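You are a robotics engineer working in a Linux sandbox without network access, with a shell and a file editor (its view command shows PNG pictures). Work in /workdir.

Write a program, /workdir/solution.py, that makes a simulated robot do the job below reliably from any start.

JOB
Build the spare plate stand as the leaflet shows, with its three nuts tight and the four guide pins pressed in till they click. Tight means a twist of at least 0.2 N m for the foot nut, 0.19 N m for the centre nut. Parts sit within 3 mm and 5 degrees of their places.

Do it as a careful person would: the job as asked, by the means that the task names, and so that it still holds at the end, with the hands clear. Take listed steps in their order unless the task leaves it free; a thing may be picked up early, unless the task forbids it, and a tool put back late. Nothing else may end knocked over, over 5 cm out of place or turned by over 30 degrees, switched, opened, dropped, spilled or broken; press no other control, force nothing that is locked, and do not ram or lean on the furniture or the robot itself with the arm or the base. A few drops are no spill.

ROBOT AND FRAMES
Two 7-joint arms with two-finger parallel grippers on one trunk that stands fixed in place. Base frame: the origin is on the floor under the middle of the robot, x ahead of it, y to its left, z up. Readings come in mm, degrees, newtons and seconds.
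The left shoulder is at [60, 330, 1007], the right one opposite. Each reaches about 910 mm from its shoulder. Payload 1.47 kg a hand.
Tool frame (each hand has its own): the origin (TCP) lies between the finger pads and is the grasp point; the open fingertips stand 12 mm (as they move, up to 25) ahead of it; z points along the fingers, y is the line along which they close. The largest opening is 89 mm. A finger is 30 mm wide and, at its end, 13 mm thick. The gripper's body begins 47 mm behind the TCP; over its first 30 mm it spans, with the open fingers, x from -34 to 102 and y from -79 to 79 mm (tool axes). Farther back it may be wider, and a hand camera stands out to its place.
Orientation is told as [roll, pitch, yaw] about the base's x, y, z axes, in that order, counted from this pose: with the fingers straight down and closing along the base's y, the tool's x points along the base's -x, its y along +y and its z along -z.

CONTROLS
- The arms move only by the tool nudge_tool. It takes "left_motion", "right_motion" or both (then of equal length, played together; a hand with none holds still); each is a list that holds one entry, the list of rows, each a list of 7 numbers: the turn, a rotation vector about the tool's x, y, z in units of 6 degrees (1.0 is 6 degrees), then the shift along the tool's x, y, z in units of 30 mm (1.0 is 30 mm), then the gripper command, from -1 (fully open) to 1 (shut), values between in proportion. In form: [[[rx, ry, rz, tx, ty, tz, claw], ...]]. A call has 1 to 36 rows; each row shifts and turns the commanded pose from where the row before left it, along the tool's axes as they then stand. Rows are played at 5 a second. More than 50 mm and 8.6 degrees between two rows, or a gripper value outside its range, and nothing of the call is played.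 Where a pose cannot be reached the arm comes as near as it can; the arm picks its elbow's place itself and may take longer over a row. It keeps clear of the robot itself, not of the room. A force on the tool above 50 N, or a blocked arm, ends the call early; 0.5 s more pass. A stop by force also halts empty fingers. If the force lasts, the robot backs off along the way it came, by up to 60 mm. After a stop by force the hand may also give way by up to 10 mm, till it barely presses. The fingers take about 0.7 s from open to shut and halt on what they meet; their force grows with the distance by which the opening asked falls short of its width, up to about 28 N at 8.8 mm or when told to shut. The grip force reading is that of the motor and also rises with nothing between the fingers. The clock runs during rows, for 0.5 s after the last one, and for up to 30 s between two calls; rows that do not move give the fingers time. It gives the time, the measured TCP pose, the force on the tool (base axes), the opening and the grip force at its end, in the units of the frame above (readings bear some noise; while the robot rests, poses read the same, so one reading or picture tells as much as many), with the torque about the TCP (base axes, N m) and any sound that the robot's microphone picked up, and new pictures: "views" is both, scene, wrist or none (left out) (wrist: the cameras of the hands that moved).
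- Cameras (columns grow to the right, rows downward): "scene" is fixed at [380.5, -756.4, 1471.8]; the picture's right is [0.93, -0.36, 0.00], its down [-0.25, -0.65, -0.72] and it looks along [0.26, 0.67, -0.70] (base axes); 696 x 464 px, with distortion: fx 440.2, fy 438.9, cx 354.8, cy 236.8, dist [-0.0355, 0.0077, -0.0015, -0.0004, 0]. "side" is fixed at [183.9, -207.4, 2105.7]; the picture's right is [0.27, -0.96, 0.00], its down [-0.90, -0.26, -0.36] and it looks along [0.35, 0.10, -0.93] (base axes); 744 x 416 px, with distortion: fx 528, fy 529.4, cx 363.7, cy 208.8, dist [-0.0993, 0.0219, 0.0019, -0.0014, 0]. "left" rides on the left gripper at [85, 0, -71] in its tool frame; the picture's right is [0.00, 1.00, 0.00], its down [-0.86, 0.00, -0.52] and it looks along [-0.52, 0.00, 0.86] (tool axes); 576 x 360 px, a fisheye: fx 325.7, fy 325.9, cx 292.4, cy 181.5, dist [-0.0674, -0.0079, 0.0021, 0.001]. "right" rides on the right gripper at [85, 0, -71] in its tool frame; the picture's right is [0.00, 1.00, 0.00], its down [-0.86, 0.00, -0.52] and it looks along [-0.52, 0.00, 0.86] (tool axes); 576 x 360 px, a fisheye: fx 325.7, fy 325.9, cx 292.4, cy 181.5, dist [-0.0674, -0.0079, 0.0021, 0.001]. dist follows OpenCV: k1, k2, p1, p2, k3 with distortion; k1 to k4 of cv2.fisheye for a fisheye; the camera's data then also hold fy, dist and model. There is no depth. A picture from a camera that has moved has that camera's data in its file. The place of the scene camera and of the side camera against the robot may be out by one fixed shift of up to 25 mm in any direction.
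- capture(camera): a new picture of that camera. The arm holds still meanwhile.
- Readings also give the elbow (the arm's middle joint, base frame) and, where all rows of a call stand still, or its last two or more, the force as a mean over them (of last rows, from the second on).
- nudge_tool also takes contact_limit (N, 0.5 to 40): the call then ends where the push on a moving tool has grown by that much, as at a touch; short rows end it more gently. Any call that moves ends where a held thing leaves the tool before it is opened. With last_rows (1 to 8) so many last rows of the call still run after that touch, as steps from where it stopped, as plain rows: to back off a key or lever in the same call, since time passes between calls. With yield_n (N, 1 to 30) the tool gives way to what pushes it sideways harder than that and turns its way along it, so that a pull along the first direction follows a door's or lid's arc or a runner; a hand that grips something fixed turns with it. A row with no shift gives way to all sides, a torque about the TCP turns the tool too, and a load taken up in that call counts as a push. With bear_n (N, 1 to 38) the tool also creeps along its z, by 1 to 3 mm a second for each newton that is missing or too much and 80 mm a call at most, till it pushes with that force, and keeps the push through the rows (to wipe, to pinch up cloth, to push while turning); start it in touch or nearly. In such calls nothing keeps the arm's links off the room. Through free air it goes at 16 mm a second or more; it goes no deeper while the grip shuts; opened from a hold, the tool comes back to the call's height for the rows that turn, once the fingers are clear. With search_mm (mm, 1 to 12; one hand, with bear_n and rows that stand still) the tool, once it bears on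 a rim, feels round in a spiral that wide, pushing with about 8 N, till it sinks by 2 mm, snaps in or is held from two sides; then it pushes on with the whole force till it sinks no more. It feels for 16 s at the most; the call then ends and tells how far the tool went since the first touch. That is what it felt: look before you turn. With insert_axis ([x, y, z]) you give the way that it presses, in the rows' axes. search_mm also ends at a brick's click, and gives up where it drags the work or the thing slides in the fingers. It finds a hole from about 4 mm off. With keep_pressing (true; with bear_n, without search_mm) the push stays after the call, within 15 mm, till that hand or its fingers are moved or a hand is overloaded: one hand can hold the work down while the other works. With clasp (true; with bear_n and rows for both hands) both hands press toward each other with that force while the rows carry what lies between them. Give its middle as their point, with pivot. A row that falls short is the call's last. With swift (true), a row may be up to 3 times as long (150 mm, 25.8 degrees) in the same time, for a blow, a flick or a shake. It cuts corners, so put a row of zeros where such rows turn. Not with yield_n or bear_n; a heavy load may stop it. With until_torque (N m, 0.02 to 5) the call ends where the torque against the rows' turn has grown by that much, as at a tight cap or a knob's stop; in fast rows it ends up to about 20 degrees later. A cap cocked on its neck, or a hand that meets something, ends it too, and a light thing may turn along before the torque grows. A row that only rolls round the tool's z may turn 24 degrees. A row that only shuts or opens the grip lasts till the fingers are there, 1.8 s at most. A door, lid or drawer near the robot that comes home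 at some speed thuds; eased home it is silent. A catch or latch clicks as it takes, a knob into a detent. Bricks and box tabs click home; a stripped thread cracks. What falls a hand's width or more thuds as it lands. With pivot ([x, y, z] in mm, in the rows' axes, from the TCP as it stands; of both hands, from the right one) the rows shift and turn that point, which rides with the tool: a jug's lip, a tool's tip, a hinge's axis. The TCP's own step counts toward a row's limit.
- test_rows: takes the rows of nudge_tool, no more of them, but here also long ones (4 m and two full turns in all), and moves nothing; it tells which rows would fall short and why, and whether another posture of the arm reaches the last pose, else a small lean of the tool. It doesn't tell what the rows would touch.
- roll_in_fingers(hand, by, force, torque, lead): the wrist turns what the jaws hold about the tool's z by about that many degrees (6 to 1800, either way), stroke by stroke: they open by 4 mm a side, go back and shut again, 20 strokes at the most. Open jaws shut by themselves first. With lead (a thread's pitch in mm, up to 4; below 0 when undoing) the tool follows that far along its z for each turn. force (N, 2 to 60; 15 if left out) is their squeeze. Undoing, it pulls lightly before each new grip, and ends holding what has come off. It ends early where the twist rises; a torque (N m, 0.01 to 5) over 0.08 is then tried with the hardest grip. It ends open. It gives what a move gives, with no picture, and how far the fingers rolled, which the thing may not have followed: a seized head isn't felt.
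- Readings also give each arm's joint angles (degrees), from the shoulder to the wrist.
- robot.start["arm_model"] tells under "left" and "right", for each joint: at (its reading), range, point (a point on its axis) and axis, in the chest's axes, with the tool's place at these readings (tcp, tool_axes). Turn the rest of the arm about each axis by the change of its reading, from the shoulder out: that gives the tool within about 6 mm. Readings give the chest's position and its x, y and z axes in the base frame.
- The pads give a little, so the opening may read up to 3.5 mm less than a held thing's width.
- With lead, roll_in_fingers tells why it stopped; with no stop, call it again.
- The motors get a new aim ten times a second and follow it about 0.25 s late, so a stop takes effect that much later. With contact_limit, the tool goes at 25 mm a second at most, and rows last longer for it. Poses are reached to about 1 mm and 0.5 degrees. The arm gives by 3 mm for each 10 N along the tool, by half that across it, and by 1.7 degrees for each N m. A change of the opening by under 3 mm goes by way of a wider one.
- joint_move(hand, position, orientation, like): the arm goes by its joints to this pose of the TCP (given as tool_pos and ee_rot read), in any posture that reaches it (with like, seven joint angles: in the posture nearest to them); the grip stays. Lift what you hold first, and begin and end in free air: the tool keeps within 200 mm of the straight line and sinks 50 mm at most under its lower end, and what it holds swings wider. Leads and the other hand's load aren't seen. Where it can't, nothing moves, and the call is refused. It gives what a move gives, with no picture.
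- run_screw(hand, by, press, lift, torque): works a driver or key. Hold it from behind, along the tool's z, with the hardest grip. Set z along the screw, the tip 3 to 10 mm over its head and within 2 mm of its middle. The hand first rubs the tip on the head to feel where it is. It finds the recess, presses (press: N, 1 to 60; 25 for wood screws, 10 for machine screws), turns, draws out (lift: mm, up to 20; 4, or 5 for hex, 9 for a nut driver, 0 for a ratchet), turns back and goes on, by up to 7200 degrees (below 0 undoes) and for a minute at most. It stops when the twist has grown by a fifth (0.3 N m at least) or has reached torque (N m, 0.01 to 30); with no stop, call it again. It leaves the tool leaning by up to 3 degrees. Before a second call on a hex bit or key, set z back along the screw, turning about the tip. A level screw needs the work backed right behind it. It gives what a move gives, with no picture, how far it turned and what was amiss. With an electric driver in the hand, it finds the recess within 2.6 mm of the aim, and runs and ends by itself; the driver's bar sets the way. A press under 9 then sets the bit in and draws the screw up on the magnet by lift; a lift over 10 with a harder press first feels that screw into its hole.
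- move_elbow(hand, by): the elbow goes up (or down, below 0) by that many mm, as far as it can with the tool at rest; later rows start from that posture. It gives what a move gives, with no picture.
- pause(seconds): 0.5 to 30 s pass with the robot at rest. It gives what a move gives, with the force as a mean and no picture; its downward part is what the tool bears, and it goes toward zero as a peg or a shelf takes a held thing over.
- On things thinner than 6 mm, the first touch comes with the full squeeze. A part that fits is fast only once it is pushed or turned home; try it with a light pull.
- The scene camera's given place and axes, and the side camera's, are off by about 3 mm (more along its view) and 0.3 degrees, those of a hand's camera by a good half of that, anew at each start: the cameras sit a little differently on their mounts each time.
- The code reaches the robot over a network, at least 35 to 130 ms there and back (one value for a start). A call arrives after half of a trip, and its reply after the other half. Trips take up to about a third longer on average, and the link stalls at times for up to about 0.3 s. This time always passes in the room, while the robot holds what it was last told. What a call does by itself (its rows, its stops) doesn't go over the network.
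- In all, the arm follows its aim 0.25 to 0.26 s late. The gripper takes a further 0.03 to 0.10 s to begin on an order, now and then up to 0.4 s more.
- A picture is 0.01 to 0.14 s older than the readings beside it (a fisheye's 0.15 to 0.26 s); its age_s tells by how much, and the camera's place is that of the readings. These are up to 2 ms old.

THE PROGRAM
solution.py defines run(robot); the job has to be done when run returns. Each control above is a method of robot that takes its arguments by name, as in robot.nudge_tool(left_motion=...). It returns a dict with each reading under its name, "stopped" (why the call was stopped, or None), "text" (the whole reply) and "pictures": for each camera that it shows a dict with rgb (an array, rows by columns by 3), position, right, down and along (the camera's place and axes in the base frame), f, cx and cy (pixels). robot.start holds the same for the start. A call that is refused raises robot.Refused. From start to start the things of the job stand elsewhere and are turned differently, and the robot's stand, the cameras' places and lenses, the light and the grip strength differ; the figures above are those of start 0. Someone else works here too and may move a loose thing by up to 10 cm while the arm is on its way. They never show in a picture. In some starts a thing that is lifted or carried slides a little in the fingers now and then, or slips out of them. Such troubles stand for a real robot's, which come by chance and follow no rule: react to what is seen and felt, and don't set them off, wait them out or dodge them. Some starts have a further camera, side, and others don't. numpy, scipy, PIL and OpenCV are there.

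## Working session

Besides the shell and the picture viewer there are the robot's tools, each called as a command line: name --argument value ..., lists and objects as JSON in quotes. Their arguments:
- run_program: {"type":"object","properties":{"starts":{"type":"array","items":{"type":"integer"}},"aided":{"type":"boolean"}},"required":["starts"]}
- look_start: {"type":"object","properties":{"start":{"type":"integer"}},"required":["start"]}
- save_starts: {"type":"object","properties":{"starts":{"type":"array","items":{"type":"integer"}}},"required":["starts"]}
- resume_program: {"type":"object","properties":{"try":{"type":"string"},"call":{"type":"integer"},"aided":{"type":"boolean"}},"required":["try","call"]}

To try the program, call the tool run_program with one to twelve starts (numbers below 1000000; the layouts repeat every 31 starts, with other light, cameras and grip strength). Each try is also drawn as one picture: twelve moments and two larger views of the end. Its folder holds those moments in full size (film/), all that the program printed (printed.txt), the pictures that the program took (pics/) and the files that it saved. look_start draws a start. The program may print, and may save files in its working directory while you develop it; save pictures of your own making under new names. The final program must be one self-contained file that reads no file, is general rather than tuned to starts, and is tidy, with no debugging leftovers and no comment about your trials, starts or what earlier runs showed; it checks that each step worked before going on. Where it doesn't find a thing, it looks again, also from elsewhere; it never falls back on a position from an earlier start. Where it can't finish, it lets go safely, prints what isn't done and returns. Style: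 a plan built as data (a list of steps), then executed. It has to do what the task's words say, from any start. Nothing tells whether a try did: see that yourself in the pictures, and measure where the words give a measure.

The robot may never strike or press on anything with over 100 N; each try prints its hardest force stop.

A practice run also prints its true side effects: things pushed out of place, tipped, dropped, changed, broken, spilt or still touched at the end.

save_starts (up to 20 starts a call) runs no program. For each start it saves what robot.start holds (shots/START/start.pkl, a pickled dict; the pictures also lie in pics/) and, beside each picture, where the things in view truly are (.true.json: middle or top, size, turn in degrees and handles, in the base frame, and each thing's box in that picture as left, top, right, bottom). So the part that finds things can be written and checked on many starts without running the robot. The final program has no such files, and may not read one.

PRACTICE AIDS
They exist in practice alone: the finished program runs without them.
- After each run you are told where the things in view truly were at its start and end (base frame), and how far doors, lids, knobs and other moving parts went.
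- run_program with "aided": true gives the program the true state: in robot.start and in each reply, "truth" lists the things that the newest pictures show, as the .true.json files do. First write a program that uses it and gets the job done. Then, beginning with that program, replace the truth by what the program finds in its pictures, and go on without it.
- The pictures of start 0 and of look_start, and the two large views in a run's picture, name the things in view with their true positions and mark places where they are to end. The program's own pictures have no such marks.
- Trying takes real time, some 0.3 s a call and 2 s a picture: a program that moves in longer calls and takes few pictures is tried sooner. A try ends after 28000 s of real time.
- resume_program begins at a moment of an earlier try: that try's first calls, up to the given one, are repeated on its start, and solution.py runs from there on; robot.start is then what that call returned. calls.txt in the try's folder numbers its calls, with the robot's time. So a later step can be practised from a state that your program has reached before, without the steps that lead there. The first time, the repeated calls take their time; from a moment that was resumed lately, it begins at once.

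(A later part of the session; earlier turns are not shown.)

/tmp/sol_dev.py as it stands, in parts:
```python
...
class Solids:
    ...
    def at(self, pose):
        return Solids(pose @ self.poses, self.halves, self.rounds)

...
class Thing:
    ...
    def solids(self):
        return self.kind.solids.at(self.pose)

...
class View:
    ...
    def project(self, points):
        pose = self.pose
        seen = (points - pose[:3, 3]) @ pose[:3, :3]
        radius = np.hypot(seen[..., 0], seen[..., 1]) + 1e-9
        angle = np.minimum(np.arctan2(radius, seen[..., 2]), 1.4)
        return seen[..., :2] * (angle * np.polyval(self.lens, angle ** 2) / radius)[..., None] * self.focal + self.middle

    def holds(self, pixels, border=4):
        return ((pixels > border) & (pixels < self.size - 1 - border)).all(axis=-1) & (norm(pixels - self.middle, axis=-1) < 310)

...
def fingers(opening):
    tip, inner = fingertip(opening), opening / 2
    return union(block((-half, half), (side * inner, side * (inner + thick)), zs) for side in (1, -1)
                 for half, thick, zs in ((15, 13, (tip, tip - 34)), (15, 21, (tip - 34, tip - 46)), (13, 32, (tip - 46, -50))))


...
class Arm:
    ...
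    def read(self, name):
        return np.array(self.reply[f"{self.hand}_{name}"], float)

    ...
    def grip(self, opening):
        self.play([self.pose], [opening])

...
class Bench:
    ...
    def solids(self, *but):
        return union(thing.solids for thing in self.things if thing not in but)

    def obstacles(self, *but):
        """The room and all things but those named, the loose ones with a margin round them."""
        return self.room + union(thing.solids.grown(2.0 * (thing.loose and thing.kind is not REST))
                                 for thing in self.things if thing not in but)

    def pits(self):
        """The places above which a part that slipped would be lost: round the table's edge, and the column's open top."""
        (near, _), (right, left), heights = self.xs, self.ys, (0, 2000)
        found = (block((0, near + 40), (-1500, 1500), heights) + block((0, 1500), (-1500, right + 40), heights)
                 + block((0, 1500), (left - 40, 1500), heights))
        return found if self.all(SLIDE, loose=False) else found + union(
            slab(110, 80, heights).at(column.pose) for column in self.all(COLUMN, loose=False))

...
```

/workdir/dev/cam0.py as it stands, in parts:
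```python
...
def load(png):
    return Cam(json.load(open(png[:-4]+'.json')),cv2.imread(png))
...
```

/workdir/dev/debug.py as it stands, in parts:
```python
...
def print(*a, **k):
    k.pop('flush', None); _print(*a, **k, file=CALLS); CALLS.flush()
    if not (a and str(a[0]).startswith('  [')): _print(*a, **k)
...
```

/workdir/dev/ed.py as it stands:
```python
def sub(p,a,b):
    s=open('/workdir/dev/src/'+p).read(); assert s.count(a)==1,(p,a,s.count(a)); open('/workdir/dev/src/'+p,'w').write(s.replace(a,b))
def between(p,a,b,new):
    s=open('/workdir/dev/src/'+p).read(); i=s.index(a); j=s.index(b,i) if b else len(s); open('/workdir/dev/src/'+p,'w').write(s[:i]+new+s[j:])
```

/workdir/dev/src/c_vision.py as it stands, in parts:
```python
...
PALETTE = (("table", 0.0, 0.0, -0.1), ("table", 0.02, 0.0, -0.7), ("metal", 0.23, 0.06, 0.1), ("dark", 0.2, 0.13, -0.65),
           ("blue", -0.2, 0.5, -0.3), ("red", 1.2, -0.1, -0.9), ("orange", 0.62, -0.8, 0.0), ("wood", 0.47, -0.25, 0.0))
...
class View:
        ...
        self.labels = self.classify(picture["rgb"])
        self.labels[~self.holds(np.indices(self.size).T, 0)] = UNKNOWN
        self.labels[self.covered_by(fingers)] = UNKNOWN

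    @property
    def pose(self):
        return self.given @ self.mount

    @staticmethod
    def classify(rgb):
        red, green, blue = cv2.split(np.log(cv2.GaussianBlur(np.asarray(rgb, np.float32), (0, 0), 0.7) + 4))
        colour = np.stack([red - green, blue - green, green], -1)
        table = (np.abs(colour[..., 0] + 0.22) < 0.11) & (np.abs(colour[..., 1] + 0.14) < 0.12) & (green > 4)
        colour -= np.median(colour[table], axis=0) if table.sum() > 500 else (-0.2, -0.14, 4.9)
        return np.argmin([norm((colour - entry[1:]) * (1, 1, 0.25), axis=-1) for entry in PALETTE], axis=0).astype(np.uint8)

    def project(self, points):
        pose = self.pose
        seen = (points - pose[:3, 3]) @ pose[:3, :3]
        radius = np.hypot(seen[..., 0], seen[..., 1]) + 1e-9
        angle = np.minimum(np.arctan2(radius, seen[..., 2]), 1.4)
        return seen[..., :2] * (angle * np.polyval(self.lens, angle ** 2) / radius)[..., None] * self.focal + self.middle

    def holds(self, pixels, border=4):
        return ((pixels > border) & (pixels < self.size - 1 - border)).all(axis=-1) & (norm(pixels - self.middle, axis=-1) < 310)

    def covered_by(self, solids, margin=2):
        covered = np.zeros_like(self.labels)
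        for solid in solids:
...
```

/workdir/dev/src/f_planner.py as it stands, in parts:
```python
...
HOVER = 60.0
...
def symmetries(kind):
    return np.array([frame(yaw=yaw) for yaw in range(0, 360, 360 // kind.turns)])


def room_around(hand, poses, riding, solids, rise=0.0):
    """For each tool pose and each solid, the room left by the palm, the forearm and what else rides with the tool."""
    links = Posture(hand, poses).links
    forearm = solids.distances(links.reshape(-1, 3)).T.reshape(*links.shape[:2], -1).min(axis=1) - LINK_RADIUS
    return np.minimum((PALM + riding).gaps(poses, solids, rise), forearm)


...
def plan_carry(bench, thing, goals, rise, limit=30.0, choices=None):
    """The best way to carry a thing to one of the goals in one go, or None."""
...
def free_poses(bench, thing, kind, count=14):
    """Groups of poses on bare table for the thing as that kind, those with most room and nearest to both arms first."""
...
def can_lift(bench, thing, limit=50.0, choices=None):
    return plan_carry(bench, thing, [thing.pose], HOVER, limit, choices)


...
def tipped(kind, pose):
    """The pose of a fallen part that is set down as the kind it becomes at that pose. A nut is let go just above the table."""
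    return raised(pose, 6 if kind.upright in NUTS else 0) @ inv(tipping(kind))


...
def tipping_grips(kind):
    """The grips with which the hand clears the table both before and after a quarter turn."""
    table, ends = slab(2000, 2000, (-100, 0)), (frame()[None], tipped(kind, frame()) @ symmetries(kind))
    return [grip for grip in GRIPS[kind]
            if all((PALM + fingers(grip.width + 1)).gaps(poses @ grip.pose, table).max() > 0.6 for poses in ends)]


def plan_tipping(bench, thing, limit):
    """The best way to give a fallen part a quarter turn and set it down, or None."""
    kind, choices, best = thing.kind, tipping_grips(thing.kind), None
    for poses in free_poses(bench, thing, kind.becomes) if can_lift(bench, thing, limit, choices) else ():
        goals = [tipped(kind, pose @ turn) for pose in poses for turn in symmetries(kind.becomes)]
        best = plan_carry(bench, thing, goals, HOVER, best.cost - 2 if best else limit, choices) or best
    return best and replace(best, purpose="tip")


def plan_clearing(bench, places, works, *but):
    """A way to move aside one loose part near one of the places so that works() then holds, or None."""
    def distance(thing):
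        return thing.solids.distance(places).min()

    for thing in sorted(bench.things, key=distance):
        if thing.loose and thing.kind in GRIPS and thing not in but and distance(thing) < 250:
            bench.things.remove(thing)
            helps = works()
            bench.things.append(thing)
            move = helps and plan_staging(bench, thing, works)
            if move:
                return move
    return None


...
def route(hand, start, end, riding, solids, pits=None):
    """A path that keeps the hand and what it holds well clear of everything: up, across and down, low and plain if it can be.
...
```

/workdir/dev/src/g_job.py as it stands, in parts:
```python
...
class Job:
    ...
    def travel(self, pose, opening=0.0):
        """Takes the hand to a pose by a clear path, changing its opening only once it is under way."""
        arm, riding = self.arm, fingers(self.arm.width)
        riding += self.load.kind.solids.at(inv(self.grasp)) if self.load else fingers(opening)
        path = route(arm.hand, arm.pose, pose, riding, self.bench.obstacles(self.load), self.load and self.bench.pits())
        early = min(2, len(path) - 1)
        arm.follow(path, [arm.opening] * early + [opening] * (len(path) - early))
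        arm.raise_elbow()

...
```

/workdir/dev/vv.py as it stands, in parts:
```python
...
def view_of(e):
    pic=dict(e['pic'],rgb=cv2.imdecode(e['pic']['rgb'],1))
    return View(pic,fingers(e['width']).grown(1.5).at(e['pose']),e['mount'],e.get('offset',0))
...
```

View /tmp/a.png

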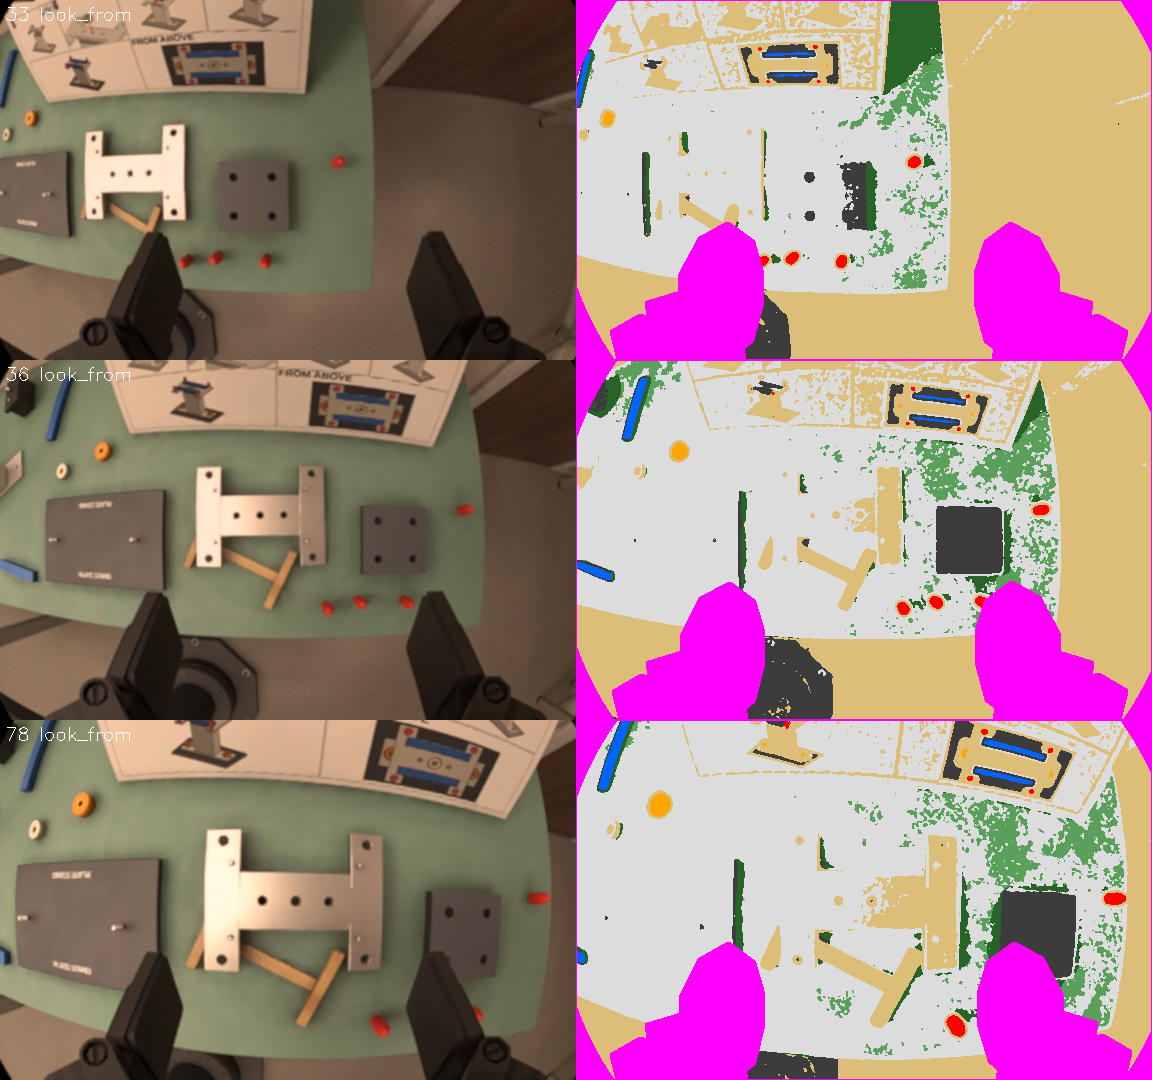

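```bash
cd /workdir; ls shots | wc -l; ls runs | wc -l; cat > dev/w1.py <<'EOF'
import sys,glob; sys.argv=sys.argv[:1]
exec(open('/workdir/dev/vv.py').read())
np.set_printoptions(precision=2,suppress=True)
out=[];seen=set()
for f in sorted(glob.glob('/workdir/runs/0[23]*/views.pkl'),reverse=True):
    run=f.split('/')[-2]; st=run.split('start')[1]
    if st in seen: continue
    try: L=pickle.load(open(f,'rb'))
    except Exception: continue
    if len(L)<12 or L[0]['by']!='find_base': continue
    seen.add(st)
    for e in L[:2]:
        v=view_of(e); rgb=cv2.imdecode(e['pic']['rgb'],1)
        r,g,b=cv2.split(np.log(cv2.GaussianBlur(rgb.astype(np.float32),(0,0),0.7)+4)); c=np.stack([r-g,b-g,g],-1)
        pts=np.stack(np.meshgrid(np.arange(500,700,5.),np.arange(-350,350,5.),[740.]),-1).reshape(-1,3)
        px=v.project(pts); ok=v.holds(px); px=px[ok].round().astype(int); s=c[px[:,1],px[:,0]]
        s=s[s[:,2]>3.8]; gr=s[:,0]+s[:,1]; m=np.median(s[gr<np.percentile(gr,50)],axis=0)
        out.append((st,e['hand'],*m))
pickle.dump(out,open('/tmp/casts.pkl','wb'))
a=np.array([o[2:] for o in out]); print(len(a),a.mean(0),a.std(0),a.min(0),a.max(0))
for o in sorted(out,key=lambda o:o[2]): print(o[0]+o[1][0],np.array(o[2:]),end='; ')
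EOF
OMP_NUM_THREADS=1 python dev/w1.py
```

```text
31
102
102 [-0.19 -0.13  4.96] [0.04 0.03 0.11] [-0.31 -0.25  4.64] [-0.02 -0.06  5.21]
71r [-0.31 -0.08  4.76]; 14l [-0.29 -0.06  4.94]; 8r [-0.25 -0.13  5.12]; 19r [-0.25 -0.07  4.93]; 81l [-0.25 -0.1   5.  ]; 71l [-0.25 -0.13  4.92]; 17l [-0.24 -0.12  4.81]; 18l [-0.24 -0.08  4.9 ]; 84l [-0.24 -0.13  4.92]; 80l [-0.24 -0.07  4.93]; 91l [-0.24 -0.12  5.03]; 88l [-0.23 -0.09  4.77]; 20l [-0.23 -0.13  4.86]; 7r [-0.23 -0.12  5.03]; 67r [-0.23 -0.09  5.08]; 67l [-0.22 -0.11  4.79]; 63r [-0.22 -0.1   5.07]; 68l [-0.22 -0.16  5.  ]; 12l [-0.22 -0.15  4.91]; 11l [-0.22 -0.13  4.7 ]; 64l [-0.22 -0.1   4.83]; 70l [-0.22 -0.08  4.8 ]; 91r [-0.22 -0.11  5.01]; 92r [-0.22 -0.09  5.05]; 3l [-0.22 -0.14  4.88]; 80r [-0.22 -0.08  4.97]; 96l [-0.22 -0.13  4.93]; 92l [-0.22 -0.11  5.05]; 12r [-0.21 -0.13  5.  ]; 75r [-0.21 -0.09  5.02]; 14r [-0.21 -0.1   4.99]; 8l [-0.21 -0.16  4.96]; 69l [-0.21 -0.11  4.99]; 86r [-0.21 -0.08  4.98]; 17r [-0.21 -0.13  4.97]; 77r [-0.21 -0.11  5.1 ]; 96r [-0.21 -0.13  4.97]; 83l [-0.21 -0.18  4.86]; 76l [-0.21 -0.16  4.96]; 95l [-0.21 -0.11  4.77]; 63l [-0.21 -0.1   4.89]; 77l [-0.2  -0.15  4.87]; 10l [-0.2  -0.17  5.08]; 64r [-0.2  -0.1   4.91]; 78r [-0.2  -0.12  5.03]; 83r [-0.2  -0.17  4.83]; 19l [-0.2  -0.1   5.04]; 78l [-0.2  -0.12  4.98]; 82r [-0.2  -0.12  4.93]; 7l [-0.2  -0.14  5.01]; 62l [-0.2  -0.13  4.79]; 3r [-0.2  -0.16  5.05]; 72l [-0.2  -0.09  5.07]; 81r [-0.19 -0.13  5.09]; 55l [-0.19 -0.14  4.84]; 5r [-0.19 -0.16  4.95]; 65l [-0.19 -0.14  4.88]; 89l [-0.19 -0.13  4.95]; 29l [-0.19 -0.14  4.64]; 89r [-0.18 -0.11  4.86]; 18r [-0.18 -0.09  4.97]; 13l [-0.18 -0.16  4.92]; 29r [-0.18 -0.14  5.07]; 87l [-0.18 -0.14  4.96]; 94l [-0.18 -0.16  4.88]; 93l [-0.18 -0.18  4.98]; 11r [-0.18 -0.14  4.83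]; 76r [-0.18 -0.18  5.07]; 84r [-0.18 -0.13  5.13]; 79l [-0.17 -0.17  5.03]; 95r [-0.17 -0.13  4.95]; 79r [-0.17 -0.15  5.07]; 73r [-0.17 -0.16  4.77]; 66r [-0.17 -0.14  4.99]; 20r [-0.17 -0.11  5.21]; 72r [-0.17 -0.14  5.14]; 69r [-0.17 -0.11  5.08]; 74l [-0.17 -0.17  4.9 ]; 66l [-0.17 -0.15  4.77]; 88r [-0.16 -0.11  5.17]; 82l [-0.16 -0.15  4.88]; 5l [-0.16 -0.19  4.83]; 4r [-0.16 -0.12  5.05]; 75l [-0.16 -0.16  4.93]; 62r [-0.16 -0.15  5.16]; 70r [-0.16 -0.1   4.88]; 86l [-0.16 -0.15  4.98]; 68r [-0.16 -0.16  4.94]; 90l [-0.15 -0.17  5.11]; 10r [-0.15 -0.18  5.17]; 55r [-0.15 -0.14  4.95]; 87r [-0.15 -0.18  4.99]; 13r [-0.14 -0.16  5.03]; 90r [-0.14 -0.16  5.07]; 93r [-0.14 -0.18  4.95]; 85r [-0.14 -0.14  5.  ]; 73l [-0.14 -0.18  4.97]; 85l [-0.14 -0.14  5.15]; 65r [-0.14 -0.15  5.08]; 4l [-0.11 -0.15  4.78]; 74r [-0.09 -0.16  5.21]; 94r [-0.02 -0.25  5.02]; 
```

```bash
cd /workdir; cat > dev/w2.py <<'EOF'
import sys,glob; sys.argv=sys.argv[:1]
exec(open('/workdir/dev/vv.py').read())
np.set_printoptions(precision=2,suppress=True)
def col(rgb):
    r,g,b=cv2.split(np.log(cv2.GaussianBlur(rgb.astype(np.float32),(0,0),0.7)+4)); return np.stack([r-g,b-g,g],-1)
def old(c):
    t=(np.abs(c[...,0]+0.22)<0.11)&(np.abs(c[...,1]+0.14)<0.12)&(c[...,2]>4)
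    return np.median(c[t],axis=0) if t.sum()>500 else np.array((-0.2,-0.14,4.9))
def new(c):
    c=c[::3,::3].reshape(-1,3)
    c=c[(c[:,2]>3.8)&(np.abs(c[:,0]-c[:,1])<0.6)]
    pale=c[:,0]+c[:,1]
    t=np.median(c[pale<=np.percentile(pale,10)],axis=0)
    for _ in range(2): t=np.median(c[norm(c[:,:2]-t[:2],axis=1)<0.12],axis=0)
    return t
for run in ['032_start94','032_start74','030_start71','032_start95','032_start77','031_start88']:
    L=pickle.load(open(f'/workdir/runs/{run}/views.pkl','rb')); res={'left':[],'right':[]}
    for e in L:
        c=col(cv2.imdecode(e['pic']['rgb'],1)); res[e['hand']].append(np.r_[old(c),new(c),e['call']])
    for h,a in res.items():
        a=np.array(a); print(run,h,len(a),'old',np.median(a[:,:3],0),a[:,:3].std(0),'new',np.median(a[:,3:6],0),a[:,3:6].std(0),'max dev',np.abs(a[:,3:6]-np.median(a[:,3:6],0)).max(0),'vs old',np.abs(a[:,3:6]-a[:,:3]).max(0), a[np.abs(a[:,3:5]-np.median(a[:,3:5],0)).max(1)>0.06,6])
EOF
OMP_NUM_THREADS=1 python dev/w2.py
```

```text
032_start94 left 92 old [-0.17 -0.16  5.05] [0.   0.   0.07] new [-0.17 -0.16  5.04] [0.   0.   0.07] max dev [0.01 0.01 0.18] vs old [0.   0.   0.01] []
032_start94 right 210 old [-0.2  -0.14  4.9 ] [0. 0. 0.] new [-0.02 -0.26  4.79] [0.   0.   0.06] max dev [0.01 0.01 0.2 ] vs old [0.18 0.14 0.26] []
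032_start74 left 63 old [-0.15 -0.16  5.12] [0.01 0.01 0.09] new [-0.15 -0.16  5.12] [0.01 0.01 0.1 ] max dev [0.02 0.02 0.23] vs old [0.   0.   0.02] []
032_start74 right 38 old [-0.12 -0.18  4.96] [0.   0.   0.09] new [-0.1  -0.17  5.05] [0.   0.01 0.09] max dev [0.02 0.02 0.25] vs old [0.03 0.02 0.3 ] []
030_start71 left 67 old [-0.25 -0.13  4.84] [0.   0.   0.12] new [-0.25 -0.13  4.84] [0.   0.   0.13] max dev [0.01 0.01 0.38] vs old [0.   0.   0.02] []
030_start71 right 28 old [-0.31 -0.08  4.71] [0.   0.   0.14] new [-0.31 -0.08  4.71] [0.01 0.   0.14] max dev [0.01 0.01 0.35] vs old [0.   0.   0.02] []
032_start95 left 130 old [-0.2  -0.11  4.99] [0.   0.   0.09] new [-0.2  -0.11  4.99] [0.   0.   0.09] max dev [0.01 0.01 0.32] vs old [0.   0.   0.03] []
032_start95 right 83 old [-0.18 -0.14  4.93] [0.   0.   0.06] new [-0.18 -0.14  4.93] [0.01 0.   0.08] max dev [0.02 0.01 0.39] vs old [0.01 0.01 0.22] []
032_start77 left 69 old [-0.2  -0.15  5.06] [0.   0.01 0.13] new [-0.2  -0.15  5.05] [0.   0.01 0.13] max dev [0.01 0.02 0.62] vs old [0.   0.   0.02] []
032_start77 right 85 old [-0.22 -0.12  5.03] [0.01 0.01 0.11] new [-0.22 -0.12  5.03] [0.01 0.01 0.11] max dev [0.02 0.01 0.28] vs old [0. 0. 0.] []
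031_start88 left 71 old [-0.22 -0.09  4.9 ] [0.   0.01 0.07] new [-0.22 -0.09  4.9 ] [0.   0.01 0.07] max dev [0.01 0.02 0.17] vs old [0. 0. 0.] []
031_start88 right 91 old [-0.17 -0.13  5.  ] [0.   0.01 0.08] new [-0.17 -0.13  4.99] [0.   0.01 0.08] max dev [0.01 0.01 0.27] vs old [0.   0.   0.02] []
```

```bash
cd /workdir; grep -n "STEP 14" runs/032_start95/trace.txt | head -3; awk '/STEP 14/,0' runs/032_start95/trace.txt | cut -c1-200 | grep -v "pause\|stand 0\|sight_stand" | head -70
```

```text
1133:  [1010 2431] STEP 14 lay rail 2
1152:  [1025 2455] STEP 14 lay rail 2
1187:  [1057 2516] STEP 14 lay rail 2
  [1010 2431] STEP 14 lay rail 2
  [1010 2431] plan fit left rail [555.53 502.87 740.     0.     0.    57.15] lean -10.0 cost 3.0 goal [659.87  74.88 912.24] cpu 0.22
1011 2437.6 nudge l26  [539.6, 477.4, 828.4] [0.3, -10.0, -123.1] F[0.3, 0.5, 0.3] T[0.01, -0.02, 0.03] w29.5 0.0 J[-6, 22, -15]  
  [1013 2439] fit still_there fit rail [555.69 502.28 740.     0.     0.    57.27] change [ 0.16 -0.6   0.    0.    0.    0.12] sup 0.93
1014 2440.7 nudge l2 {'contact_limit': 8} [541.5, 479.1, 800.9] [0.2, -10.1, -122.7] F[0.0, -0.8, 0.8] T[-0.02, -0.01, 0.01] w29.5 0.1 J[-6, 26, -15]  
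1015 2442.3 nudge l2 {'contact_limit': 8} [540.6, 478.2, 773.8] [-0.3, -9.9, -122.6] F[0.7, 0.1, 0.0] T[0.03, 0.02, 0.0] w29.5 0.1 J[-6, 29, -14]  
  [1017 2443] fit still_there fit rail [555.64 501.49 740.     0.     0.    57.26] change [-0.05 -0.79  0.    0.    0.   -0.01] sup 1.0
1018 2444.4 nudge l1  [539.7, 477.7, 770.0] [0.2, -10.0, -122.6] F[-0.1, 0.3, -0.3] T[-0.03, 0.04, 0.01] w29.5 0.1 J[-7, 29, -14]  
1019 2445.3 nudge l1  [539.7, 477.6, 770.0] [0.2, -10.0, -122.7] F[-0.2, -0.4, 0.4] T[0.03, -0.01, -0.01] w18.0 26.0 J[-7, 29, -14]  
  [1021 2446] fit carry_out take rail [555.32 501.14 740.27  -0.19  -0.28  57.2 ] change [ 0.08 -0.61  0.27  0.24 -0.14 -0.13] sup 0.99
1022 2447.8 nudge l3  [540.1, 477.0, 795.2] [0.2, -10.1, -122.7] F[0.4, -0.1, -0.3] T[0.0, 0.04, 0.02] w18.0 25.3 J[-6, 26, -14]  
1023 2453.4 nudge l33  [625.2, 229.0, 1089.6] [0.2, -10.4, 138.7] F[0.9, -1.8, -0.2] T[0.21, 0.02, -0.01] w0.0 21.3 J[10, 35, 4] STOP row 24 (left): the held thing left the tool ['heard: thud']
lay rail 2: the part slipped out of the left hand
1024 2454.1 nudge l1  [625.0, 233.2, 1090.4] [0.1, -10.4, 139.2] F[0.1, -0.7, 0.4] T[0.04, 0.01, -0.02] w0.0 21.0 J[10, 35, 3]  
  [1024 2454] DROP rail [ 645.87  214.61 1060.47   -0.09    0.12  -40.92]
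1025 2454.9 nudge l1  [625.0, 233.2, 1090.5] [0.1, -10.4, 139.2] F[0.6, 0.2, 0.9] T[-0.01, 0.03, -0.01] w0.0 21.8 J[10, 35, 3]  
  [1025 2455] STEP 14 lay rail 2
1026 2459.3 nudge l18  [663.4, 232.8, 944.6] [-0.1, 11.9, -131.2] F[0.5, -1.1, -0.5] T[0.01, 0.01, -0.01] w89.1 0.0 J[20, 24, -9]  
1029 2463.2 nudge l10  [609.2, 223.1, 946.4] [-0.1, 31.2, 168.6] F[0.7, -0.4, -0.1] T[0.0, 0.01, 0.04] w89.1 0.1 J[13, 2, -2]  
1032 2467.1 nudge l10  [654.8, 189.9, 944.9] [-0.1, 12.0, 108.9] F[0.1, 0.1, 0.0] T[-0.01, 0.03, -0.01] w89.1 0.1 J[6, 24, 5]  
  [1034 2468] fit examine confirm rail [659.36  74.97 912.16  -0.     0.03  89.97] change [-0.51  0.09 -0.08 -0.04  0.01  0.27] sup 0.28
  [1034 2468] confirm rail 0.28 0.8 [nan  0.  0.]
  [1034 2468] discover examine 3 ['rail'] -> rail on its side [627. 306. 740.   0.   0.  28.] cpu 1.32
  [1034 2468] plan tip left rail on its side [627.38 306.13 740.     0.     0.    27.97] lean -10.0 cost 2.68 goal [545.82   2.52 801.  ] cpu 2.05
1035 2476.7 nudge l18  [630.0, 305.6, 830.6] [-0.1, -10.1, -152.0] F[0.2, -0.8, 0.5] T[-0.03, 0.04, 0.01] w27.5 0.1 J[11, 35, -13]  
  [1037 2478] fit still_there fit rail on its side [626.88 305.54 740.     0.     0.    27.93] change [-0.5  -0.6   0.    0.    0.   -0.05] sup 1.0
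1038 2479.8 nudge l3 {'contact_limit': 8} [627.4, 306.1, 799.9] [-0.1, -10.1, -152.0] F[0.6, -0.1, 0.5] T[0.02, 0.03, -0.02] w27.5 0.0 J[11, 37, -13]  
1039 2481.4 nudge l2 {'contact_limit': 8} [626.6, 307.3, 772.9] [-0.1, -10.1, -152.0] F[0.8, 0.2, 0.1] T[-0.01, 0.02, 0.0] w27.5 0.1 J[11, 40, -12]  
  [1041 2482] fit still_there fit rail on its side [627.05 305.5  740.     0.     0.    27.94] change [ 0.17 -0.04  0.    0.    0.    0.01] sup 1.0
1042 2483.5 nudge l1  [628.8, 305.9, 770.1] [0.4, -10.0, -152.6] F[0.5, 0.4, -0.3] T[-0.02, 0.0, 0.01] w27.5 0.1 J[10, 40, -12]  
1043 2484.5 nudge l1  [628.7, 305.7, 769.9] [0.4, -10.0, -152.6] F[0.9, 0.8, 0.0] T[-0.01, -0.05, 0.0] w15.8 26.2 J[10, 40, -12]  
  [1045 2486] fit carry_out take rail on its side [627.48 304.53 740.06  -0.38   0.01  27.2 ] change [ 0.06 -0.27  0.06  0.01  0.02 -0.27] sup 1.0
1046 2487.0 nudge l3  [629.1, 305.9, 794.4] [0.4, -10.0, -152.6] F[-0.9, -0.1, -0.6] T[0.0, -0.02, -0.02] w15.8 25.9 J[10, 38, -12]  
1047 2499.3 nudge l30  [520.6, -12.1, 846.8] [-0.1, 80.2, -149.9] F[0.1, 0.3, -1.8] T[-0.02, 0.0, 0.03] w15.8 25.4 J[66, 41, -7]  
  [1049 2500] load rail on its side change [-1.05  0.09  0.23 -0.02  0.05  0.18] sup 1.0 mid [540.11  -1.09 845.17]
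1050 2503.2 nudge l2 {'contact_limit': 8} [518.8, -13.3, 825.1] [3.2, 80.2, -147.0] F[-0.8, 0.2, 0.2] T[-0.04, 0.04, -0.06] w15.8 25.9 J[66, 44, -7]  
1051 2504.3 nudge l1 {'contact_limit': 8} [518.2, -12.3, 810.7] [2.7, 79.6, -147.5] F[1.1, -0.4, -1.3] T[-0.05, 0.04, 0.02] w15.8 26.2 J[66, 46, -7]  
1052 2505.8 nudge l4 {'contact_limit': 4} [519.5, -11.2, 802.0] [0.1, 80.1, -150.0] F[0.0, -0.4, 0.4] T[-0.05, 0.01, 0.02] w15.8 25.9 J[66, 47, -7] STOP row 4 (left): contact; the commanded pose now l
1053 2506.8 nudge l1  [518.6, -11.8, 802.0] [0.1, 80.1, -150.1] F[-0.1, -0.5, -0.1] T[0.02, 0.0, -0.03] w28.2 0.1 J[66, 47, -7]  
1054 2508.3 nudge l5  [519.2, -11.3, 901.1] [0.1, 80.0, -150.2] F[0.4, 0.1, -0.9] T[0.0, 0.02, 0.05] w28.2 0.1 J[67, 33, -7]  
  [1056 2509] fit still_there fit rail on its end [538.29  -0.74 740.     0.     0.   119.97] change [ 0.27  1.24  0.    0.    0.   -0.03] sup 0.99
lay rail 2: no rail is within reach
1057 2516.0 nudge l3  [520.5, -10.7, 960.5] [0.3, 80.0, -149.9] F[-0.8, 0.0, 0.0] T[-0.01, 0.05, 0.04] w28.2 0.0 J[67, 26, -7]  
  [1057 2516] STEP 14 lay rail 2
1058 2519.4 nudge l14  [560.4, 9.7, 1100.2] [0.2, 11.8, -155.0] F[-0.4, 0.3, 0.3] T[0.03, -0.02, -0.01] w88.9 0.1 J[41, 20, -6]  
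1061 2523.4 nudge l10  [507.3, 19.8, 1097.8] [-0.2, 31.1, 145.3] F[-0.2, -0.4, -0.3] T[0.0, 0.01, 0.0] w88.9 0.1 J[41, -10, -6]  
1064 2527.3 nudge l10  [536.9, -27.6, 1098.6] [0.2, 11.9, 85.4] F[1.1, 0.2, 0.4] T[-0.01, 0.02, -0.02] w88.9 0.2 J[42, 21, -13]  
  [1066 2528] fit examine confirm rail [659.5   75.37 912.34  -0.02   0.01  89.72] change [-0.37  0.49  0.1  -0.02 -0.01  0.02] sup 0.27
  [1066 2528] confirm rail 0.27 0.5 [0. 0. 0.]
  [1066 2528] discover examine 3 ['rail'] -> rail on its end [538.  -0. 740.   0.   0. -61.] cpu 2.55
  [1066 2528] plan tip right rail on its end [537.69  -0.36 740.     0.     0.   -61.19] lean 55.0 cost 9.55 goal [ 633.33 -230.    748.  ] cpu 5.65
1067 2543.0 nudge l21  [279.6, 619.6, 1118.4] [0.1, -0.1, -127.3] F[-0.3, -0.2, 0.2] T[0.0, 0.02, 0.0] w88.9 0.1 J[0, -29, -38]  
1068 2544.3 move_ l {'by': 150} [279.7, 619.5, 1118.2] [0.1, -0.1, -127.3] F[-0.1, 0.0, 0.2] T[0.01, 0.0, 0.01] w88.9 0.0 J[-34, -22, -15]  ['left hand out of reach, approached as far as the arm can: 
lay rail 2: there is no room for the hand
1069 2545.8 nudge r1  [281.3, -621.1, 1119.4] [0.2, -0.2, 127.4] F[-0.2, 0.0, -0.1] T[-0.01, 0.0, 0.01] w88.9 0.1 J[-26, -22, -20]  
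  [1069 2546] STEP 14 lay rail 2
  [1069 2546] plan tip right rail on its end [537.69  -0.36 740.     0.     0.   -61.19] lean 55.0 cost 10.18 goal [ 655.66 -207.67  748.  ] cpu 5.23
lay rail 2: there is no room for the hand
1070 2551.8 nudge r1  [281.3, -621.0, 1119.4] [0.2, -0.2, 127.4] F[0.2, 0.2, -0.2] T[0.0, -0.04, 0.03] w88.9 0.0 J[-26, -22, -20]  
  [1070 2552] STEP 14 lay rail 2
  [1070 2552] plan tip right rail on its end [537.69  -0.36 740.     0.     0.   -61.19] lean 55.0 cost 10.55 goal [ 633.33 -230.    748.  ] cpu 5.55
lay rail 2: there is no room for the hand
1071 2558.1 nudge r1  [281.3, -621.0, 1119.4] [0.2, -0.2, 127.4] F[-0.1, 0.6, -0.7] T[0.0, 0.01, 0.01] w88.9 0.2 J[-26, -22, -20]  
  [1071 2558] STEP 14 lay rail 2
  [1071 2558] plan tip right rail on its end [537.69  -0.36 740.     0.     0.   -61.19] lean 65.0 cost 10.87 goal [ 572.33 -230.    748.  ] cpu 6.02
lay rail 2: there is no room for the hand
1072 2564.9 nudge r1  [281.3, -621.0, 1119.4] [0.2, -0.2, 127.4] F[0.1, 0.9, 0.0] T[0.02, -0.04, 0.01] w88.9 0.1 J[-26, -22, -20]  
  [1072 2565] STEP 14 lay rail 2
  [1072 2565] plan tip right rail on its end [537.69  -0.36 740.     0.     0.   -61.19] lean 55.0 cost 11.18 goal [ 655.66 -207.67  748.  ] cpu 5.99
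lay rail 2: there is no room for the hand
```

```bash
cd /workdir; cat > /tmp/e.py <<'EOF'
exec(open('dev/ed.py').read())
between('c_vision.py', "    @staticmethod\n    def classify(rgb):", "    def project(self, points):", '''    @staticmethod
    def classify(rgb):
        """The nearest palette entry for each pixel. The table, being the greenest surface, gives the camera's colour cast."""
        red, green, blue = cv2.split(np.log(cv2.GaussianBlur(np.asarray(rgb, np.float32), (0, 0), 0.7) + 4))
        colour = np.stack([red - green, blue - green, green], -1)
        samples = colour[(green > 3.8) & (np.abs(red - blue) < 0.6)][::7]
        greenness = -samples[:, :2].sum(axis=1)
        table = np.median(samples[greenness >= np.percentile(greenness, 90)], axis=0)
        for _ in range(2):
            table = np.median(samples[norm(samples[:, :2] - table[:2], axis=1) < 0.12], axis=0)
        return np.argmin([norm((colour - table - entry[1:]) * (1, 1, 0.25), axis=-1) for entry in PALETTE], axis=0).astype(np.uint8)

''')
sub('g_job.py', '''        arm, riding = self.arm, fingers(self.arm.width)
        riding += self.load.kind.solids.at(inv(self.grasp)) if self.load else fingers(opening)
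        path = route(arm.hand, arm.pose, pose, riding, self.bench.obstacles(self.load), self.load and self.bench.pits())
''', '''        arm, obstacles = self.arm, self.bench.obstacles(self.load)
        if not self.load and room_around(arm.hand, pose[None], fingers(arm.width), obstacles).min() < 0:
            arm.grip(opening)
        riding = fingers(arm.width) + (self.load.kind.solids.at(inv(self.grasp)) if self.load else fingers(opening))
        path = route(arm.hand, arm.pose, pose, riding, obstacles, self.load and self.bench.pits())
''')
sub('g_job.py', "changing its opening only once it is under way.", "changing its opening under way, or first if the goal is too narrow.")
between('f_planner.py', "def plan_tipping(bench, thing, limit):", "def plan_clearing(", '''def plan_tipping(bench, thing, limit):
    """The best way to give a fallen part a quarter turn and set it down where it is easy to go on from, or None."""
    kind, choices, best = thing.kind, tipping_grips(thing.kind), None
    after, rest = kind.becomes, replace(bench, things=[other for other in bench.things if other is not thing])

    def plan(poses):
        goals = [tipped(kind, pose @ turn) for pose in poses for turn in symmetries(after)]
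        return goals and plan_carry(bench, thing, goals, HOVER, best.cost - 2 if best else limit, choices)

    for poses in free_poses(bench, thing, after) if can_lift(bench, thing, limit, choices) else ():
        if plan(poses):
            best = plan([pose for pose in poses if can_lift(rest, Thing(after, pose), 0.6 * limit, after.becomes and tipping_grips(after))]) or best
    return best and replace(best, purpose="tip")


''')
EOF
python /tmp/e.py; cat dev/ed.py; grep -n "def classify" -A14 dev/src/c_vision.py | tail -4; grep -n "STEP\|no foot\|plan \|discover" runs/032_start95/trace.txt | sed -n 8,60p | cut -c1-220
```

```text
def sub(p,a,b):
    s=open('/workdir/dev/src/'+p).read(); assert s.count(a)==1,(p,a,s.count(a)); open('/workdir/dev/src/'+p,'w').write(s.replace(a,b))
def between(p,a,b,new):
    s=open('/workdir/dev/src/'+p).read(); i=s.index(a); j=s.index(b,i) if b else len(s); open('/workdir/dev/src/'+p,'w').write(s[:i]+new+s[j:])
49-    def project(self, points):
50-        pose = self.pose
51-        seen = (points - pose[:3, 3]) @ pose[:3, :3]
52-        radius = np.hypot(seen[..., 0], seen[..., 1]) + 1e-9
94:  [77 152] STEP 3 make room for the foot nuts
95:  [77 152] STEP 4 put on the first foot nut
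96:  [77 152] plan fit left foot nut [637.18 240.36 740.     0.     0.     0.  ] lean -25.0 cost 3.41 goal [629.58 152.9  759.02] cpu 0.53
131:  [103 184] STEP 5 tighten the first foot nut
247:  [213 466] STEP 6 put on the second foot nut
248:  [213 466] plan fit left foot nut [805.21 198.7  740.     0.     0.     0.  ] lean -18.0 cost 4.17 goal [628.93  -1.6  758.97] cpu 0.28
270:  [231 498] STEP 6 put on the second foot nut
279:  [240 513] discover examine 3 ['foot nut'] -> foot nut [609. -56. 740.   0.   0.   0.] cpu 7.93
280:  [240 513] plan fit right foot nut [608.73 -55.86 740.     0.     0.     0.  ] lean -25.0 cost 8.14 goal [628.93  -1.6  758.97] cpu 6.04
295:  [254 558] discover examine 3 ['foot nut'] -> cpu 8.79
300:  [260 574] discover search 2 ['foot nut'] -> cpu 14.22
303:  [263 592] discover search 3 ['foot nut'] -> cpu 16.28
307:  [267 619] discover search 4 ['foot nut'] -> foot nut on its edge [609. -53. 740.   0.   0.  83.] cpu 17.83
317:  [277 649] discover examine 3 ['foot nut'] -> cpu 8.08
320:  [280 663] discover search 5 ['foot nut'] -> foot nut on its edge [609. -53. 740.   0.   0.  86.] cpu 15.75
330:  [290 691] discover examine 3 ['foot nut'] -> cpu 8.4
333:  [293 706] discover search 6 ['foot nut'] -> foot nut on its edge [609. -53. 740.   0.   0.  83.] cpu 20.28
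342:  [302 739] discover examine 3 ['foot nut'] -> foot nut on its edge [609. -54. 740.   0.   0.  74.] cpu 8.5
343:  [302 739] plan stage left carrier [ 556.58 -149.18  751.04   -0.07    0.08   89.54] lean 10.0 cost 1.29 goal [ 580.81 -159.19  740.  ] cpu 7.86
375:  [335 803] discover examine 3 ['carrier'] -> carrier [ 580. -159.  751.    0.   -0.  150.] cpu 3.13
376:  [335 803] plan stage left foot nut on its edge [608.86 -53.67 740.     0.     0.    74.17] lean 10.0 cost 2.49 goal [619.53 -80.47 740.  ] cpu 5.08
390:  [348 839] discover examine 3 ['foot nut'] -> cpu 9.5
395:  [354 857] discover search 2 ['foot nut'] -> foot nut on its edge [ 580. -203.  740.    0.    0.  178.] cpu 14.93
406:  [365 893] discover examine 3 ['foot nut'] -> foot nut [609. -55. 751.   8.  -1.   0.] cpu 6.81
407:  [365 893] plan fit right foot nut [609.21 -55.   750.95   8.14  -1.27   0.  ] lean -18.0 cost 2.78 goal [628.93  -1.6  758.97] cpu 0.39
421:  [378 921] discover examine 3 ['foot nut'] -> foot nut [609. -56. 740.   0.   0.   0.] cpu 7.18
422:  [378 921] plan fit right foot nut [608.65 -56.2  740.     0.     0.     0.  ] lean 39.0 cost 4.78 goal [628.93  -1.6  758.97] cpu 1.52
436:  [391 948] discover examine 3 ['foot nut'] -> foot nut [608. -56. 740.   0.   0.   0.] cpu 6.86
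437:  [391 948] plan fit right foot nut [608.25 -55.65 740.     0.     0.     0.  ] lean 39.0 cost 4.87 goal [628.93  -1.6  758.97] cpu 1.54
451:  [404 975] discover examine 3 ['foot nut'] -> foot nut [609. -56. 740.   0.   0.   0.] cpu 7.46
452:  [404 975] plan fit right foot nut [608.76 -56.18 740.     0.     0.     0.  ] lean 39.0 cost 4.78 goal [628.93  -1.6  758.97] cpu 1.58
466:  [417 1003] discover examine 3 ['foot nut'] -> cpu 8.23
471:  [423 1019] discover search 2 ['foot nut'] -> foot nut on its edge [608. -54. 740.   0.   0.  66.] cpu 12.77
480:  [432 1044] discover examine 3 ['foot nut'] -> cpu 7.58
484:  [436 1057] discover search 3 ['foot nut'] -> foot nut on its edge [ 585. -222.  740.    0.    0.  108.] cpu 14.11
494:  [446 1084] discover examine 3 ['foot nut'] -> cpu 6.1
499:  [451 1104] discover search 4 ['foot nut'] -> foot nut on its edge [ 585. -222.  740.    0.    0.  108.] cpu 14.95
509:  [461 1139] discover examine 3 ['foot nut'] -> cpu 7.83
514:  [466 1158] discover search 5 ['foot nut'] -> cpu 18.99
517:  [469 1181] discover search 6 ['foot nut'] -> cpu 18.31
520:  [472 1202] discover review 1 ['centre nut'] -> cpu 0.15
521:  [472 1202] discover search 7 ['foot nut', 'centre nut'] -> centre nut [532. 120. 740.   0.   0.   0.] cpu 14.67
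529:  [482 1230] discover examine 3 ['centre nut'] -> centre nut [532. 120. 740.   0.   0.   0.] cpu 4.81
530:put on the second foot nut: no foot nut is within reach
532:  [483 1236] STEP 6 put on the second foot nut
542:  [493 1256] discover examine 3 ['foot nut'] -> cpu 5.56
547:  [499 1268] discover search 2 ['foot nut'] -> foot nut on its edge [ 585. -222.  740.    0.    0.  106.] cpu 10.93
556:  [508 1292] discover examine 3 ['foot nut'] -> foot nut [609. -57. 740.   0.   0.   0.] cpu 6.6
557:  [508 1292] plan fit right foot nut [609.19 -57.43 740.     0.     0.     0.  ] lean -25.0 cost 5.35 goal [628.93  -1.6  758.97] cpu 1.51
571:  [521 1321] discover examine 3 ['foot nut'] -> foot nut [609. -56. 740.   0.   0.   0.] cpu 8.03
572:  [521 1321] plan fit right foot nut [608.96 -56.14 740.     0.     0.     0.  ] lean 39.0 cost 5.4 goal [628.93  -1.6  758.97] cpu 1.67
586:  [534 1350] discover examine 3 ['foot nut'] -> cpu 6.5
591:  [540 1364] discover search 2 ['foot nut'] -> foot nut on its edge [608. -54. 740.   0.   0.  61.] cpu 10.92
```

```bash
cd /workdir; cat dev/f3.py; cat dev/h5.py | head -40
```

```text
# replay every 'examine' of the logged runs against the truth:  f3.py PART REGEX
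import sys,glob,re
part=int(sys.argv[1]); pat=sys.argv[2]; only=[int(a) for a in sys.argv[3:]]; sys.argv=sys.argv[:1]
exec(open('/workdir/dev/vv.py').read())
N={'column':'stand column','slide':'stand slide','carrier':'nest carrier','rail':'nest rail','foot nut':'foot nut','centre nut':'centre nut','guide pin':'guide pin'}
cases=[]
for run in sorted(r.split('/')[-1] for r in glob.glob('/workdir/runs/0*')):
    if not re.match(pat,run): continue
    L=logs(run); d=pickle.load(open(f'/workdir/runs/{run}/states.pkl','rb')); d=d[max(k for k in d if k!='end')][1]; seen=set()
    for m in re.finditer(r"\[(\d+) \d+\] discover examine 3 \['([a-z ]+)'\]",open(f'/workdir/runs/{run}/trace.txt').read()):
        c=int(m[1]); es=[L[k] for k in sorted(L) if k<=c][-3:]
        known=[p[:3,3] for n,p,l,ld in es[-1]['things'] if n.startswith(m[2])]
        tr={tuple(t['centre']):t for e in es for t in e['truth'] or [] if t['name']==N[m[2]] and all(norm((t['centre']-k)[:2])>12 for k in known)}
        key=(m[2],tuple(np.round(np.array(list(tr)).ravel()/5)),tuple(np.round(es[1]['pose'][:2,3]/30)))
        if key in seen or only and c not in only: continue
        seen.add(key); cases.append((run,c,m[2],es,list(tr.values()),d))
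def bench_at(es,d):
    b=Bench(); b.room=Solids(*d['room']); b.xs,b.ys=d['xs'],d['ys']; b.things=[Thing(KINDS[n],p,l) for n,p,l,ld in es[-1]['things']]; return b
if part>=0:
  for run,c,name,es,tr,d in cases[part::2] if not only else cases:
    b=bench_at(es,d); views=[view_of(e) for e in es]; P=views[1].pose; around=P[:3,3]+P[:3,2]*290; t0=time.process_time()
    f=b.discover(views,[KINDS[name]],around,enough=1.9)
    out=[]
    for t in f:
        mid=apply(t.pose@t.kind.posture,(0,0,t.kind.upright.height/2)); err=min([norm(mid-x['centre']) for x in tr] or [999])
        out.append(f"{'ok ' if err<4 else 'BAD'} {t.kind.name} {six(t.pose).round(0)} err {err:.1f}")
    print(run,c,name,[(x['centre'],x['tilt']) for x in tr],out or 'NONE','%.0fs'%(time.process_time()-t0),flush=True)
# replay see_load on logged sightings
import sys,glob
part=int(sys.argv[1]); pat=sys.argv[2]; sys.argv=sys.argv[:1]
exec(open('/workdir/dev/vv.py').read())
import sol_dev,re; sol_dev.DEV={}
from types import SimpleNamespace as NS
H=[r for r in pickle.load(open('/tmp/held.pkl','rb')) if re.match(pat,r['run'])][part::2]
n=0; t0=time.time()
for r in H:
    k=KINDS[r['kind']]; e0=r['take']; j=Job.__new__(Job); j.load=Thing(k,r['P']); j.grasp=j.usual_grasp=inv(r['P'])@e0['pose']; j.usual_support=r['sup']; j.move=NS(grip=NS(width=0))
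    rel0=apply(inv(e0['pose']),r['truth']['centre'])-apply(inv(e0['pose']),apply(r['P'],(0,0,k.height/2)))
    for e,t in r['seen'][:5]:
        j.arm=NS(pose=e['pose'],width=10); j.bench=Bench(); j.bench.things=[Thing(KINDS[n_],p) for n_,p,l,ld in e['things'] if not ld]
        ok=j.see_load(view_of(e)); P=j.load.pose; n+=1
        err=j.pivot()[:3,:3].T@(apply(P,(0,0,k.height/2))+e['pose'][:3,:3]@rel0-t['centre']); tilt=np.degrees(np.arccos(P[2,2]))
        if not ok or abs(err[0])>1.8 or abs(err[2])>2.5 or abs(tilt-t['tilt'])>2.2: print(r['run'],e['call'],k.name,'lean %.0f'%tool_angles(j.grasp)[1],ok,err,'tilt %.0f'%tilt,t['tilt'],'sup %.2f/%.2f'%(sol_dev.DEV['support'],r['sup']),flush=True)
print(n,time.time()-t0)
```

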